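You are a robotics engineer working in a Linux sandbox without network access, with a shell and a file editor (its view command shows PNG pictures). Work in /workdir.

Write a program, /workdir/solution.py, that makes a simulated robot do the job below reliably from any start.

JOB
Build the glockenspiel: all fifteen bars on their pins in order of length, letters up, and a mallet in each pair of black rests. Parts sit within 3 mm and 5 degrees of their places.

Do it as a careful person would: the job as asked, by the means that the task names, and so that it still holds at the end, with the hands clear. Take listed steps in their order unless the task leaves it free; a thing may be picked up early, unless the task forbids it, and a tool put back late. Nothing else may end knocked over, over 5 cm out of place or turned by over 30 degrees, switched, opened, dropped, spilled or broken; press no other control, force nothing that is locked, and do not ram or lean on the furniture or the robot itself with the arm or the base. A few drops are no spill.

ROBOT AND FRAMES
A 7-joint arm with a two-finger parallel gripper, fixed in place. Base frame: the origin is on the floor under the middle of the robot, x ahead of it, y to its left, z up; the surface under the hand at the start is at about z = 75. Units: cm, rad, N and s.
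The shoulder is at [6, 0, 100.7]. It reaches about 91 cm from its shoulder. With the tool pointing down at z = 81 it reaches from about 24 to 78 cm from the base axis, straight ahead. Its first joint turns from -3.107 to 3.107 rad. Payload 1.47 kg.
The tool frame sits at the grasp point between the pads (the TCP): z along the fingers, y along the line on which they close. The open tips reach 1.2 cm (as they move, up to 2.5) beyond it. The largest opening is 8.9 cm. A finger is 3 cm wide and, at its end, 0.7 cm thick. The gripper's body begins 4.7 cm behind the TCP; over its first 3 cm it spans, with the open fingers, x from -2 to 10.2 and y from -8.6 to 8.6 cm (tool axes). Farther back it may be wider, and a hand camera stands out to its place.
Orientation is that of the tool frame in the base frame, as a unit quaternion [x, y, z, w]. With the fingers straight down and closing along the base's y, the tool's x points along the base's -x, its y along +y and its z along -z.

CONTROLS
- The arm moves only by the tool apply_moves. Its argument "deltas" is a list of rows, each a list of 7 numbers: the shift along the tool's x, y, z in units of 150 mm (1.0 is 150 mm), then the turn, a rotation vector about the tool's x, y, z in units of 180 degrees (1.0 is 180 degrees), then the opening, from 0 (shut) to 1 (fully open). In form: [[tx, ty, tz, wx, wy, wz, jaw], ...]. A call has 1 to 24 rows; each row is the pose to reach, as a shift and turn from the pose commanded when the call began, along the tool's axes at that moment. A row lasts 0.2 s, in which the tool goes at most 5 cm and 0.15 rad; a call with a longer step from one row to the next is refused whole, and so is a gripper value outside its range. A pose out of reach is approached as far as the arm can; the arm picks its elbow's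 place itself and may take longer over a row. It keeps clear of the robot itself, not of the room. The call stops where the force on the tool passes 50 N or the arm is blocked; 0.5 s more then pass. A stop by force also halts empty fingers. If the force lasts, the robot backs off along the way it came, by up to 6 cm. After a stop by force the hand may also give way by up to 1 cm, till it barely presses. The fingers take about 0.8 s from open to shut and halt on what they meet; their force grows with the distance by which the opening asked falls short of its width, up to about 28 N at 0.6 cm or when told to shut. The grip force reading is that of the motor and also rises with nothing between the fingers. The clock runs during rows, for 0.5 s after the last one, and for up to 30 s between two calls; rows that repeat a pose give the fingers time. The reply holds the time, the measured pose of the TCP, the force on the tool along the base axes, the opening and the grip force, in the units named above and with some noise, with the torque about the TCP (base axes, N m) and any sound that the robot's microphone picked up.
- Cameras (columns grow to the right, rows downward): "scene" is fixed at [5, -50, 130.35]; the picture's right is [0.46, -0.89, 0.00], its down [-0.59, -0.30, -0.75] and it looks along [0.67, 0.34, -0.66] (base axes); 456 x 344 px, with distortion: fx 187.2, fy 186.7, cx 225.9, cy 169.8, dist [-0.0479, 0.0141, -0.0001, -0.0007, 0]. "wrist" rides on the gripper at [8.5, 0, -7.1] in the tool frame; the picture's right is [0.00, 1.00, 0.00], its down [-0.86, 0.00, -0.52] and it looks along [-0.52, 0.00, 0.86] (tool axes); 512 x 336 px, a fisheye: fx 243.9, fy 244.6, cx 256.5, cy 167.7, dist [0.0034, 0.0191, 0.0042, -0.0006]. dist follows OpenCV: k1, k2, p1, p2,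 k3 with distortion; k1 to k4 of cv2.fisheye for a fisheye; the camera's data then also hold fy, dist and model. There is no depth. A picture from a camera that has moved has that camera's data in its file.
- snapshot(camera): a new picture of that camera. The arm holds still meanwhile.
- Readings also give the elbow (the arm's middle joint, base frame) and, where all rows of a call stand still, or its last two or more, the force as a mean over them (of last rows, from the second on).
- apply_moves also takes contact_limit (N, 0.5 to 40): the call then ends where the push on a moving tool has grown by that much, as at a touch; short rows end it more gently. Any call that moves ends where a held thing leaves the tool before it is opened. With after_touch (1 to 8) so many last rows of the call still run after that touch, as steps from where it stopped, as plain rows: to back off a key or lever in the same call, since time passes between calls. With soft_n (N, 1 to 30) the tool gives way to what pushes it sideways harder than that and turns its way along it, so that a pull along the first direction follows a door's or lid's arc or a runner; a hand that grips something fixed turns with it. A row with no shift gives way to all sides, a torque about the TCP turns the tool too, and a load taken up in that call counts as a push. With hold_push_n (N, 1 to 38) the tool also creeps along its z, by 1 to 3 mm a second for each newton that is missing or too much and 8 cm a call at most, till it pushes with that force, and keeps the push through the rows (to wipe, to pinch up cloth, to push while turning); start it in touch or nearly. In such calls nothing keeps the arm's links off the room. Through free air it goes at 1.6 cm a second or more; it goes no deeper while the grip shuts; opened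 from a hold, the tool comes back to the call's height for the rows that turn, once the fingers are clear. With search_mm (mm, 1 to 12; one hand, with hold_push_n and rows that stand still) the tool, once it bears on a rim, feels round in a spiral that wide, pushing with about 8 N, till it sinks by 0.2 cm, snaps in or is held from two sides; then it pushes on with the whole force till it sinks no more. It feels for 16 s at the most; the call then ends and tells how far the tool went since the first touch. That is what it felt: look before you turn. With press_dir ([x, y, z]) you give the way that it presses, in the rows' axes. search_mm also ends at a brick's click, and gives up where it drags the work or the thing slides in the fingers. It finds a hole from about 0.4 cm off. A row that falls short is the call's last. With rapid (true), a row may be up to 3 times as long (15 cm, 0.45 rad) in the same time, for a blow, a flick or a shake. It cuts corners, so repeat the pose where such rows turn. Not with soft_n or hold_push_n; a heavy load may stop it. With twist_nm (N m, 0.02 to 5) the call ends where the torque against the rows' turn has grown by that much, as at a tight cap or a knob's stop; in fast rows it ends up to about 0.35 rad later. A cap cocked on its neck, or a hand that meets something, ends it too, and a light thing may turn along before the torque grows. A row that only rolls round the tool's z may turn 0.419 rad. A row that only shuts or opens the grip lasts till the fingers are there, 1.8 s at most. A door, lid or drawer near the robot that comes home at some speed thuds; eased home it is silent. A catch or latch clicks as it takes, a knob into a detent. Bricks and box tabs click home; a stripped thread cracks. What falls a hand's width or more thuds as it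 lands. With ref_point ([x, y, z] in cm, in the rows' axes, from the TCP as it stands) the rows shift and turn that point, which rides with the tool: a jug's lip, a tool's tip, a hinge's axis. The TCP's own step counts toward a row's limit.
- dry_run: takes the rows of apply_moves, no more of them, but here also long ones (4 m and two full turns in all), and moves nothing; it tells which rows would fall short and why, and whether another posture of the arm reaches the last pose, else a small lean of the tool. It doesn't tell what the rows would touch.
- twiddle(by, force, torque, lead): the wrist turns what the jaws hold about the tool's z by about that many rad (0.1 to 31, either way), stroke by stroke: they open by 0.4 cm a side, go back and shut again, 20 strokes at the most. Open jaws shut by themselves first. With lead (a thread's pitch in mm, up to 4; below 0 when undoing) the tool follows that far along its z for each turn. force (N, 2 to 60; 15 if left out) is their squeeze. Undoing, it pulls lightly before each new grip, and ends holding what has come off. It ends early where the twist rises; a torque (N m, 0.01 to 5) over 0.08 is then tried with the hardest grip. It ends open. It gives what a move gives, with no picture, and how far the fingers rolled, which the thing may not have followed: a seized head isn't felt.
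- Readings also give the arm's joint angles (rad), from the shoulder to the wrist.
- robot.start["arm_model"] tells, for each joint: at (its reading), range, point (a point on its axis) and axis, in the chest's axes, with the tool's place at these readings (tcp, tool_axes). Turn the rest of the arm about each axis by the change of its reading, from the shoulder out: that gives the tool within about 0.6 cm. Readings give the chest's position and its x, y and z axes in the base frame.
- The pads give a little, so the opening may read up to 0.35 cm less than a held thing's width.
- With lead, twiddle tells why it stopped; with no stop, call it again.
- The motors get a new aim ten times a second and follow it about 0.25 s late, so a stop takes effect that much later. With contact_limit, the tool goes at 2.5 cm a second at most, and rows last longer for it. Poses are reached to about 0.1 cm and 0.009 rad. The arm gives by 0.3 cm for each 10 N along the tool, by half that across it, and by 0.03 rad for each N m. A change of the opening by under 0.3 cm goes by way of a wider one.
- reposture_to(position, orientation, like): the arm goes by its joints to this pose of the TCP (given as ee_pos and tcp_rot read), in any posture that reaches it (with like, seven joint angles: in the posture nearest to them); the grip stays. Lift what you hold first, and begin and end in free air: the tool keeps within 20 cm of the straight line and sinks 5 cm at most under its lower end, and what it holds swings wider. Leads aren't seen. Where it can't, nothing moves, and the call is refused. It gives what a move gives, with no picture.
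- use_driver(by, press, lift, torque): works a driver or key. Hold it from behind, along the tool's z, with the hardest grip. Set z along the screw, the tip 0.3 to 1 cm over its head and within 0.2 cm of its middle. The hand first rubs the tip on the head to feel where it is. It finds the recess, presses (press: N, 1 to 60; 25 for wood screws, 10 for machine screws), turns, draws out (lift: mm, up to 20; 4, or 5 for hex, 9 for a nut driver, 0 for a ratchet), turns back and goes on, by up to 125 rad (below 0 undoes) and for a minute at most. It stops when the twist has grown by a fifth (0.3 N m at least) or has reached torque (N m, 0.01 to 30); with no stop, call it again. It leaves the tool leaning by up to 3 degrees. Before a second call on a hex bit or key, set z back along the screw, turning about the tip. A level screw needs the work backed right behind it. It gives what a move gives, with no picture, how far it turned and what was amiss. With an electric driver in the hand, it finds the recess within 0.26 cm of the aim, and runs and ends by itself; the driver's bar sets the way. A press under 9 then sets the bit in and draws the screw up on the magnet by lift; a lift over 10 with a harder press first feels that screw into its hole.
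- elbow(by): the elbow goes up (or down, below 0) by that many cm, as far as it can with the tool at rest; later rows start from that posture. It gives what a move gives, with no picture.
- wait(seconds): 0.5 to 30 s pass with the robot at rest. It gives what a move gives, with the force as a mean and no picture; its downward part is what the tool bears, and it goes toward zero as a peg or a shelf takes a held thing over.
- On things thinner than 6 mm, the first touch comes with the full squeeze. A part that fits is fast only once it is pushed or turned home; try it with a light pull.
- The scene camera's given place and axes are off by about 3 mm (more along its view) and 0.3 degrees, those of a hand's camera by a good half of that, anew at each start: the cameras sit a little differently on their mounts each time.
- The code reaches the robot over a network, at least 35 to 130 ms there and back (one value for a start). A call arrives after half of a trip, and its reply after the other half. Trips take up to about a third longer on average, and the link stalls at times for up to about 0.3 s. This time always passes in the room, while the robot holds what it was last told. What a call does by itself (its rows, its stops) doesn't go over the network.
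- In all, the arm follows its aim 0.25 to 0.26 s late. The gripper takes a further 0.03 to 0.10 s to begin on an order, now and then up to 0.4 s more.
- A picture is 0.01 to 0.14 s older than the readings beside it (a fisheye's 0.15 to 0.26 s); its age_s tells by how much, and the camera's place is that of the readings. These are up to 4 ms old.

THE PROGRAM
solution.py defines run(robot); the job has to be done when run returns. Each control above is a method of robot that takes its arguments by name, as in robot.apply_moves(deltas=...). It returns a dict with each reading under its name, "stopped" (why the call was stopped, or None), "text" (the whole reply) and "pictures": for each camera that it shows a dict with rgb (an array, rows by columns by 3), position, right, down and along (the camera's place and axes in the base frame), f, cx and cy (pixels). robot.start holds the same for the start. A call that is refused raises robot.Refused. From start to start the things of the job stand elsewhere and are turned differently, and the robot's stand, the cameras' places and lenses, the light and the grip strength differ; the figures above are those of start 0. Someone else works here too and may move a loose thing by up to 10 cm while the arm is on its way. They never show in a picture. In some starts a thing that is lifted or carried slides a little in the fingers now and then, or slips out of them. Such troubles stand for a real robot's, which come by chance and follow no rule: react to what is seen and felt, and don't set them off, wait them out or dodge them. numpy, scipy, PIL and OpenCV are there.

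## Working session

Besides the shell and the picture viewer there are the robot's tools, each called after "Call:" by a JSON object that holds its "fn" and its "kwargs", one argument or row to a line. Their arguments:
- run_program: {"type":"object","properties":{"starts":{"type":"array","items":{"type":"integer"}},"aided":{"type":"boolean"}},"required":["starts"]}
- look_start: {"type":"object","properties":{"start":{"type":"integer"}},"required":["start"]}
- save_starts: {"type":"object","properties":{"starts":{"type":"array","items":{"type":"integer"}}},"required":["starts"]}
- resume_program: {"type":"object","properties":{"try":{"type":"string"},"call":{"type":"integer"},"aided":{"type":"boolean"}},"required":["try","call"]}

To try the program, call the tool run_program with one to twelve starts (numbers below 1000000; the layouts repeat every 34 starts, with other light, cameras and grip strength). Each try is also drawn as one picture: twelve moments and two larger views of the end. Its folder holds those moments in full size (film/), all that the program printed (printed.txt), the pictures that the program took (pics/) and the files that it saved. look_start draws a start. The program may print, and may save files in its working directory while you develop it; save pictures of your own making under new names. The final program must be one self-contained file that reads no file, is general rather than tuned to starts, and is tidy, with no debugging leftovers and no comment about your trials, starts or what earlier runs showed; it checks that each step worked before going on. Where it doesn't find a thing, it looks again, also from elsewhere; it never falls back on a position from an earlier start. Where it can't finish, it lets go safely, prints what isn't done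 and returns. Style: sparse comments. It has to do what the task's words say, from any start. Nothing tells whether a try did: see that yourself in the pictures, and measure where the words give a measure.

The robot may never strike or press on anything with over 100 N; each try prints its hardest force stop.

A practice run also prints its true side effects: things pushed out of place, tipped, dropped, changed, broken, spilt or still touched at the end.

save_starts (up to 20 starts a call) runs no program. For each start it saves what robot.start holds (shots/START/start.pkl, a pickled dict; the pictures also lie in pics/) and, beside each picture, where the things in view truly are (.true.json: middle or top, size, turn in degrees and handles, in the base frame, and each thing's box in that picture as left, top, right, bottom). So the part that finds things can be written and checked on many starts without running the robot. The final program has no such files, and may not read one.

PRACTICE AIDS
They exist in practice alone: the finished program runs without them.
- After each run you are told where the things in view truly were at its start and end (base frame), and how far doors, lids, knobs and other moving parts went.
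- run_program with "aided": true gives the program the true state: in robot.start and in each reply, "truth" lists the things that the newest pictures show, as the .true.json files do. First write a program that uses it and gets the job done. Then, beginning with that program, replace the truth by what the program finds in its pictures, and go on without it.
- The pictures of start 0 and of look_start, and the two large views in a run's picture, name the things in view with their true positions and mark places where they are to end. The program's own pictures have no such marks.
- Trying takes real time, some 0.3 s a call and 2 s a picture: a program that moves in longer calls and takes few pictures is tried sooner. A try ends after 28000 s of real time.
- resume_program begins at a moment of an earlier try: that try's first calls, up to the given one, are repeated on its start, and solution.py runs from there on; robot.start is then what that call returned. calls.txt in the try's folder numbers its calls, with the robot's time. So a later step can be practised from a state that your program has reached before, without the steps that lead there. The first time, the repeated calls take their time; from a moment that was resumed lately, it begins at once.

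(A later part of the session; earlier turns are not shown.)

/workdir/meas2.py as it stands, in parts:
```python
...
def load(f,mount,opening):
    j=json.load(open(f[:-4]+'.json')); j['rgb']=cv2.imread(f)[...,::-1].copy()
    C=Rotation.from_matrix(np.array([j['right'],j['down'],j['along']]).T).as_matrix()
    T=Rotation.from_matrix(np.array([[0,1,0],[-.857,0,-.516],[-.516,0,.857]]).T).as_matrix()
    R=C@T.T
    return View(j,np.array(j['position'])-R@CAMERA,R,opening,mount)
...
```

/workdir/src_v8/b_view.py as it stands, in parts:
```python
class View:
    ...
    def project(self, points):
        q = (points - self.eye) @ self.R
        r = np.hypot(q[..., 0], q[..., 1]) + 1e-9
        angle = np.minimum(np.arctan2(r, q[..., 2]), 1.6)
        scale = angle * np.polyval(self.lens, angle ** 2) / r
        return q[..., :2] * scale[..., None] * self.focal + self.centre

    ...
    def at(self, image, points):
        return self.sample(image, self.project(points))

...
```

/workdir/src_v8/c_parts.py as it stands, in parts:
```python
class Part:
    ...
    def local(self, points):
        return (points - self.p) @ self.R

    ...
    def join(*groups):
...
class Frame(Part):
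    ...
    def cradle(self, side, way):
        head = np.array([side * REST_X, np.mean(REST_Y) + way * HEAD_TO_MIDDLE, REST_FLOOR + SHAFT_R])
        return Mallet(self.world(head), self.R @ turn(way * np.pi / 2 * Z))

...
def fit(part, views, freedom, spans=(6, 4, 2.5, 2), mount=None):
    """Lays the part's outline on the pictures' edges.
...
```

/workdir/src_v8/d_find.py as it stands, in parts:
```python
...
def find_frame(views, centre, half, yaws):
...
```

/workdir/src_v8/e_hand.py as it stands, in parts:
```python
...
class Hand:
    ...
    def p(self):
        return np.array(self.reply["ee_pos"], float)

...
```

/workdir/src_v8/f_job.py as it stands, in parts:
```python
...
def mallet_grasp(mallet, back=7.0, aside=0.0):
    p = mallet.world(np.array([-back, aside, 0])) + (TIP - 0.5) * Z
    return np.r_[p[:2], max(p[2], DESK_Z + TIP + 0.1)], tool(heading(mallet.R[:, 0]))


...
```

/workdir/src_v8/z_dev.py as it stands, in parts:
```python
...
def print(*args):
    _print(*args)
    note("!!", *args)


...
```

```bash
cd /workdir && for d in runs/056_start*; do grep -B4 "prongs" $d/notes.txt | grep lowered | cut -c1-75; done
cat > meas4.py <<'E'
import meas2
from meas2 import *
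from scipy.optimize import least_squares
def one(d):
    P=sorted(glob.glob(d+'/pics/*_wrist.png'),key=lambda f:int(f.split('/')[-1].split('_')[0]))[1:]
    m=np.zeros(6); V=[load(f,m,8.9) for f in P[:2]]
    fr=fit(find_frame(V,30*X,70,np.radians(np.arange(0,360,4)))[1],V,[1,1,0,0,0,.05,0])
    fr=fit(fr,[load(f,m,8.9) for f in P[2:7]],[1,1,.3,0,0,.1,0],(12,8,6,4,2.5,2),m)
    V=[load(f,m,8.9) for f in P[-7:]]; fr=fit(fr,V,[.5,.5,0,0,0,.03,0],(4,2.5,2))
    out=d.split('start')[-1]+':'
    for side in (-1,1):
        pl=max((fr.cradle(side,w) for w in (-1,1)),key=lambda c:sum(v.at(v.red,c.p[None])[0] for v in V))
        g=mallet_grasp(pl)[0]+4*Z
        obs=[]
        for v,f in list(zip(V,P[-7:]))+[(v,f) for v,f in ((load(f,m,4.4),f) for f in P[-24:-7]) if np.linalg.norm(v.tcp-g)<.6][-1:]:
            c=v.project(pl.p[None])[0]; r=244*0.9/np.linalg.norm(pl.p-v.eye)
            yy,xx=np.indices(v.clear.shape); disc=np.hypot(xx-c[0],yy-c[1])<1.5*r
            if not disc.any() or v.clear[disc].min()<1: continue
            im=cv2.imread(f).astype(float); w=disc*(np.log((im[...,2]+6)/(im[...,1]+6))>0.62)
            if w.sum()>0.7*np.pi*r*r: obs.append((v,np.array([(w*xx).sum(),(w*yy).sum()])/w.sum()))
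        s=least_squares(lambda p:np.concatenate([(v.project(p[None])[0]-c) for v,c in obs]),pl.p)
        out+=f'  {np.round(10*pl.local(s.x),1)} mm ({len(obs)} views, {np.sqrt((s.fun**2).mean()):.2f} px)'
    return out
if __name__=='__main__':
    D=sorted(glob.glob(f'/workdir/runs/{sys.argv[1]}_start*'),key=lambda d:int(d.split('start')[-1]))
    with Pool(4) as p: print('\n'.join(p.map(one,D)))
E
python meas4.py 058; rm -rf __pycache__
```

```text
 459   lowered [-0.01 -0.02  0.01] None [0.0, -0.1, 0.2]
 504   lowered [ 0.02  0.01 -0.02] None [0.2, -0.3, 0.6]
 670   lowered [-0.06 -0.03 -0.04] None [0.3, -0.4, -0.4]
 724   lowered [0.03 0.1  0.04] None [0.8, -0.5, -0.2]
 629   lowered [-0.02  0.01  0.46] stopped in row 10: the force on the tool
 917   lowered [ 0.01 -0.    0.07] None [-0.5, -0.3, 0.5]
 405   lowered [-0.04 -0.08  0.07] stopped in row 10: the force on the tool
 458   lowered [-0.    0.04  0.12] stopped in row 10: the force on the tool
 472   lowered [-0.   -0.08  0.58] stopped in row 9: the force on the tool 
 528   lowered [0.01 0.06 0.05] None [0.2, -0.4, 0.9]
 391   lowered [-0.02 -0.03  0.16] stopped in row 10: the force on the tool
 436   lowered [-0.01 -0.01  0.  ] None [0.3, 0.2, 0.1]
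87:  [1.1 0.3 0.9] mm (6 views, 0.47 px)  [0.7 0.3 1.2] mm (7 views, 0.28 px)
88:  [ 0.2 -0.5  0.9] mm (6 views, 0.37 px)  [-0.   0.2  1.7] mm (7 views, 0.26 px)
89:  [-0.  -0.2  1.8] mm (5 views, 0.40 px)  [ 0.7 -0.1  2. ] mm (7 views, 0.28 px)
90:  [ 0.8 -0.5  1. ] mm (5 views, 0.52 px)  [0.2 0.3 1.9] mm (7 views, 0.38 px)
91:  [-0.5 -1.2  1.7] mm (6 views, 0.44 px)  [-0.   0.4  1.6] mm (7 views, 0.42 px)
92:  [ 0.3 -0.5  1.4] mm (5 views, 0.42 px)  [ 1.1 -0.3  1.9] mm (7 views, 0.35 px)
93:  [0.7 0.  1. ] mm (5 views, 0.40 px)  [0.2 0.3 2.1] mm (7 views, 0.22 px)
94:  [-0.2  0.   1.5] mm (5 views, 0.35 px)  [1.  0.4 2. ] mm (7 views, 0.19 px)
95:  [ 0.5 -0.7  1.6] mm (5 views, 0.26 px)  [0.4 0.7 1.8] mm (7 views, 0.23 px)
96:  [ 1.7 -0.5  1.8] mm (4 views, 0.52 px)  [0.6 0.1 2.3] mm (7 views, 0.30 px)
97:  [ 1.2 -0.6  1.5] mm (5 views, 0.39 px)  [-0.3  0.1  2. ] mm (7 views, 0.28 px)
103:  [-0.4 -0.3  1.6] mm (5 views, 0.39 px)  [1.4 0.2 2.5] mm (7 views, 0.25 px)
```

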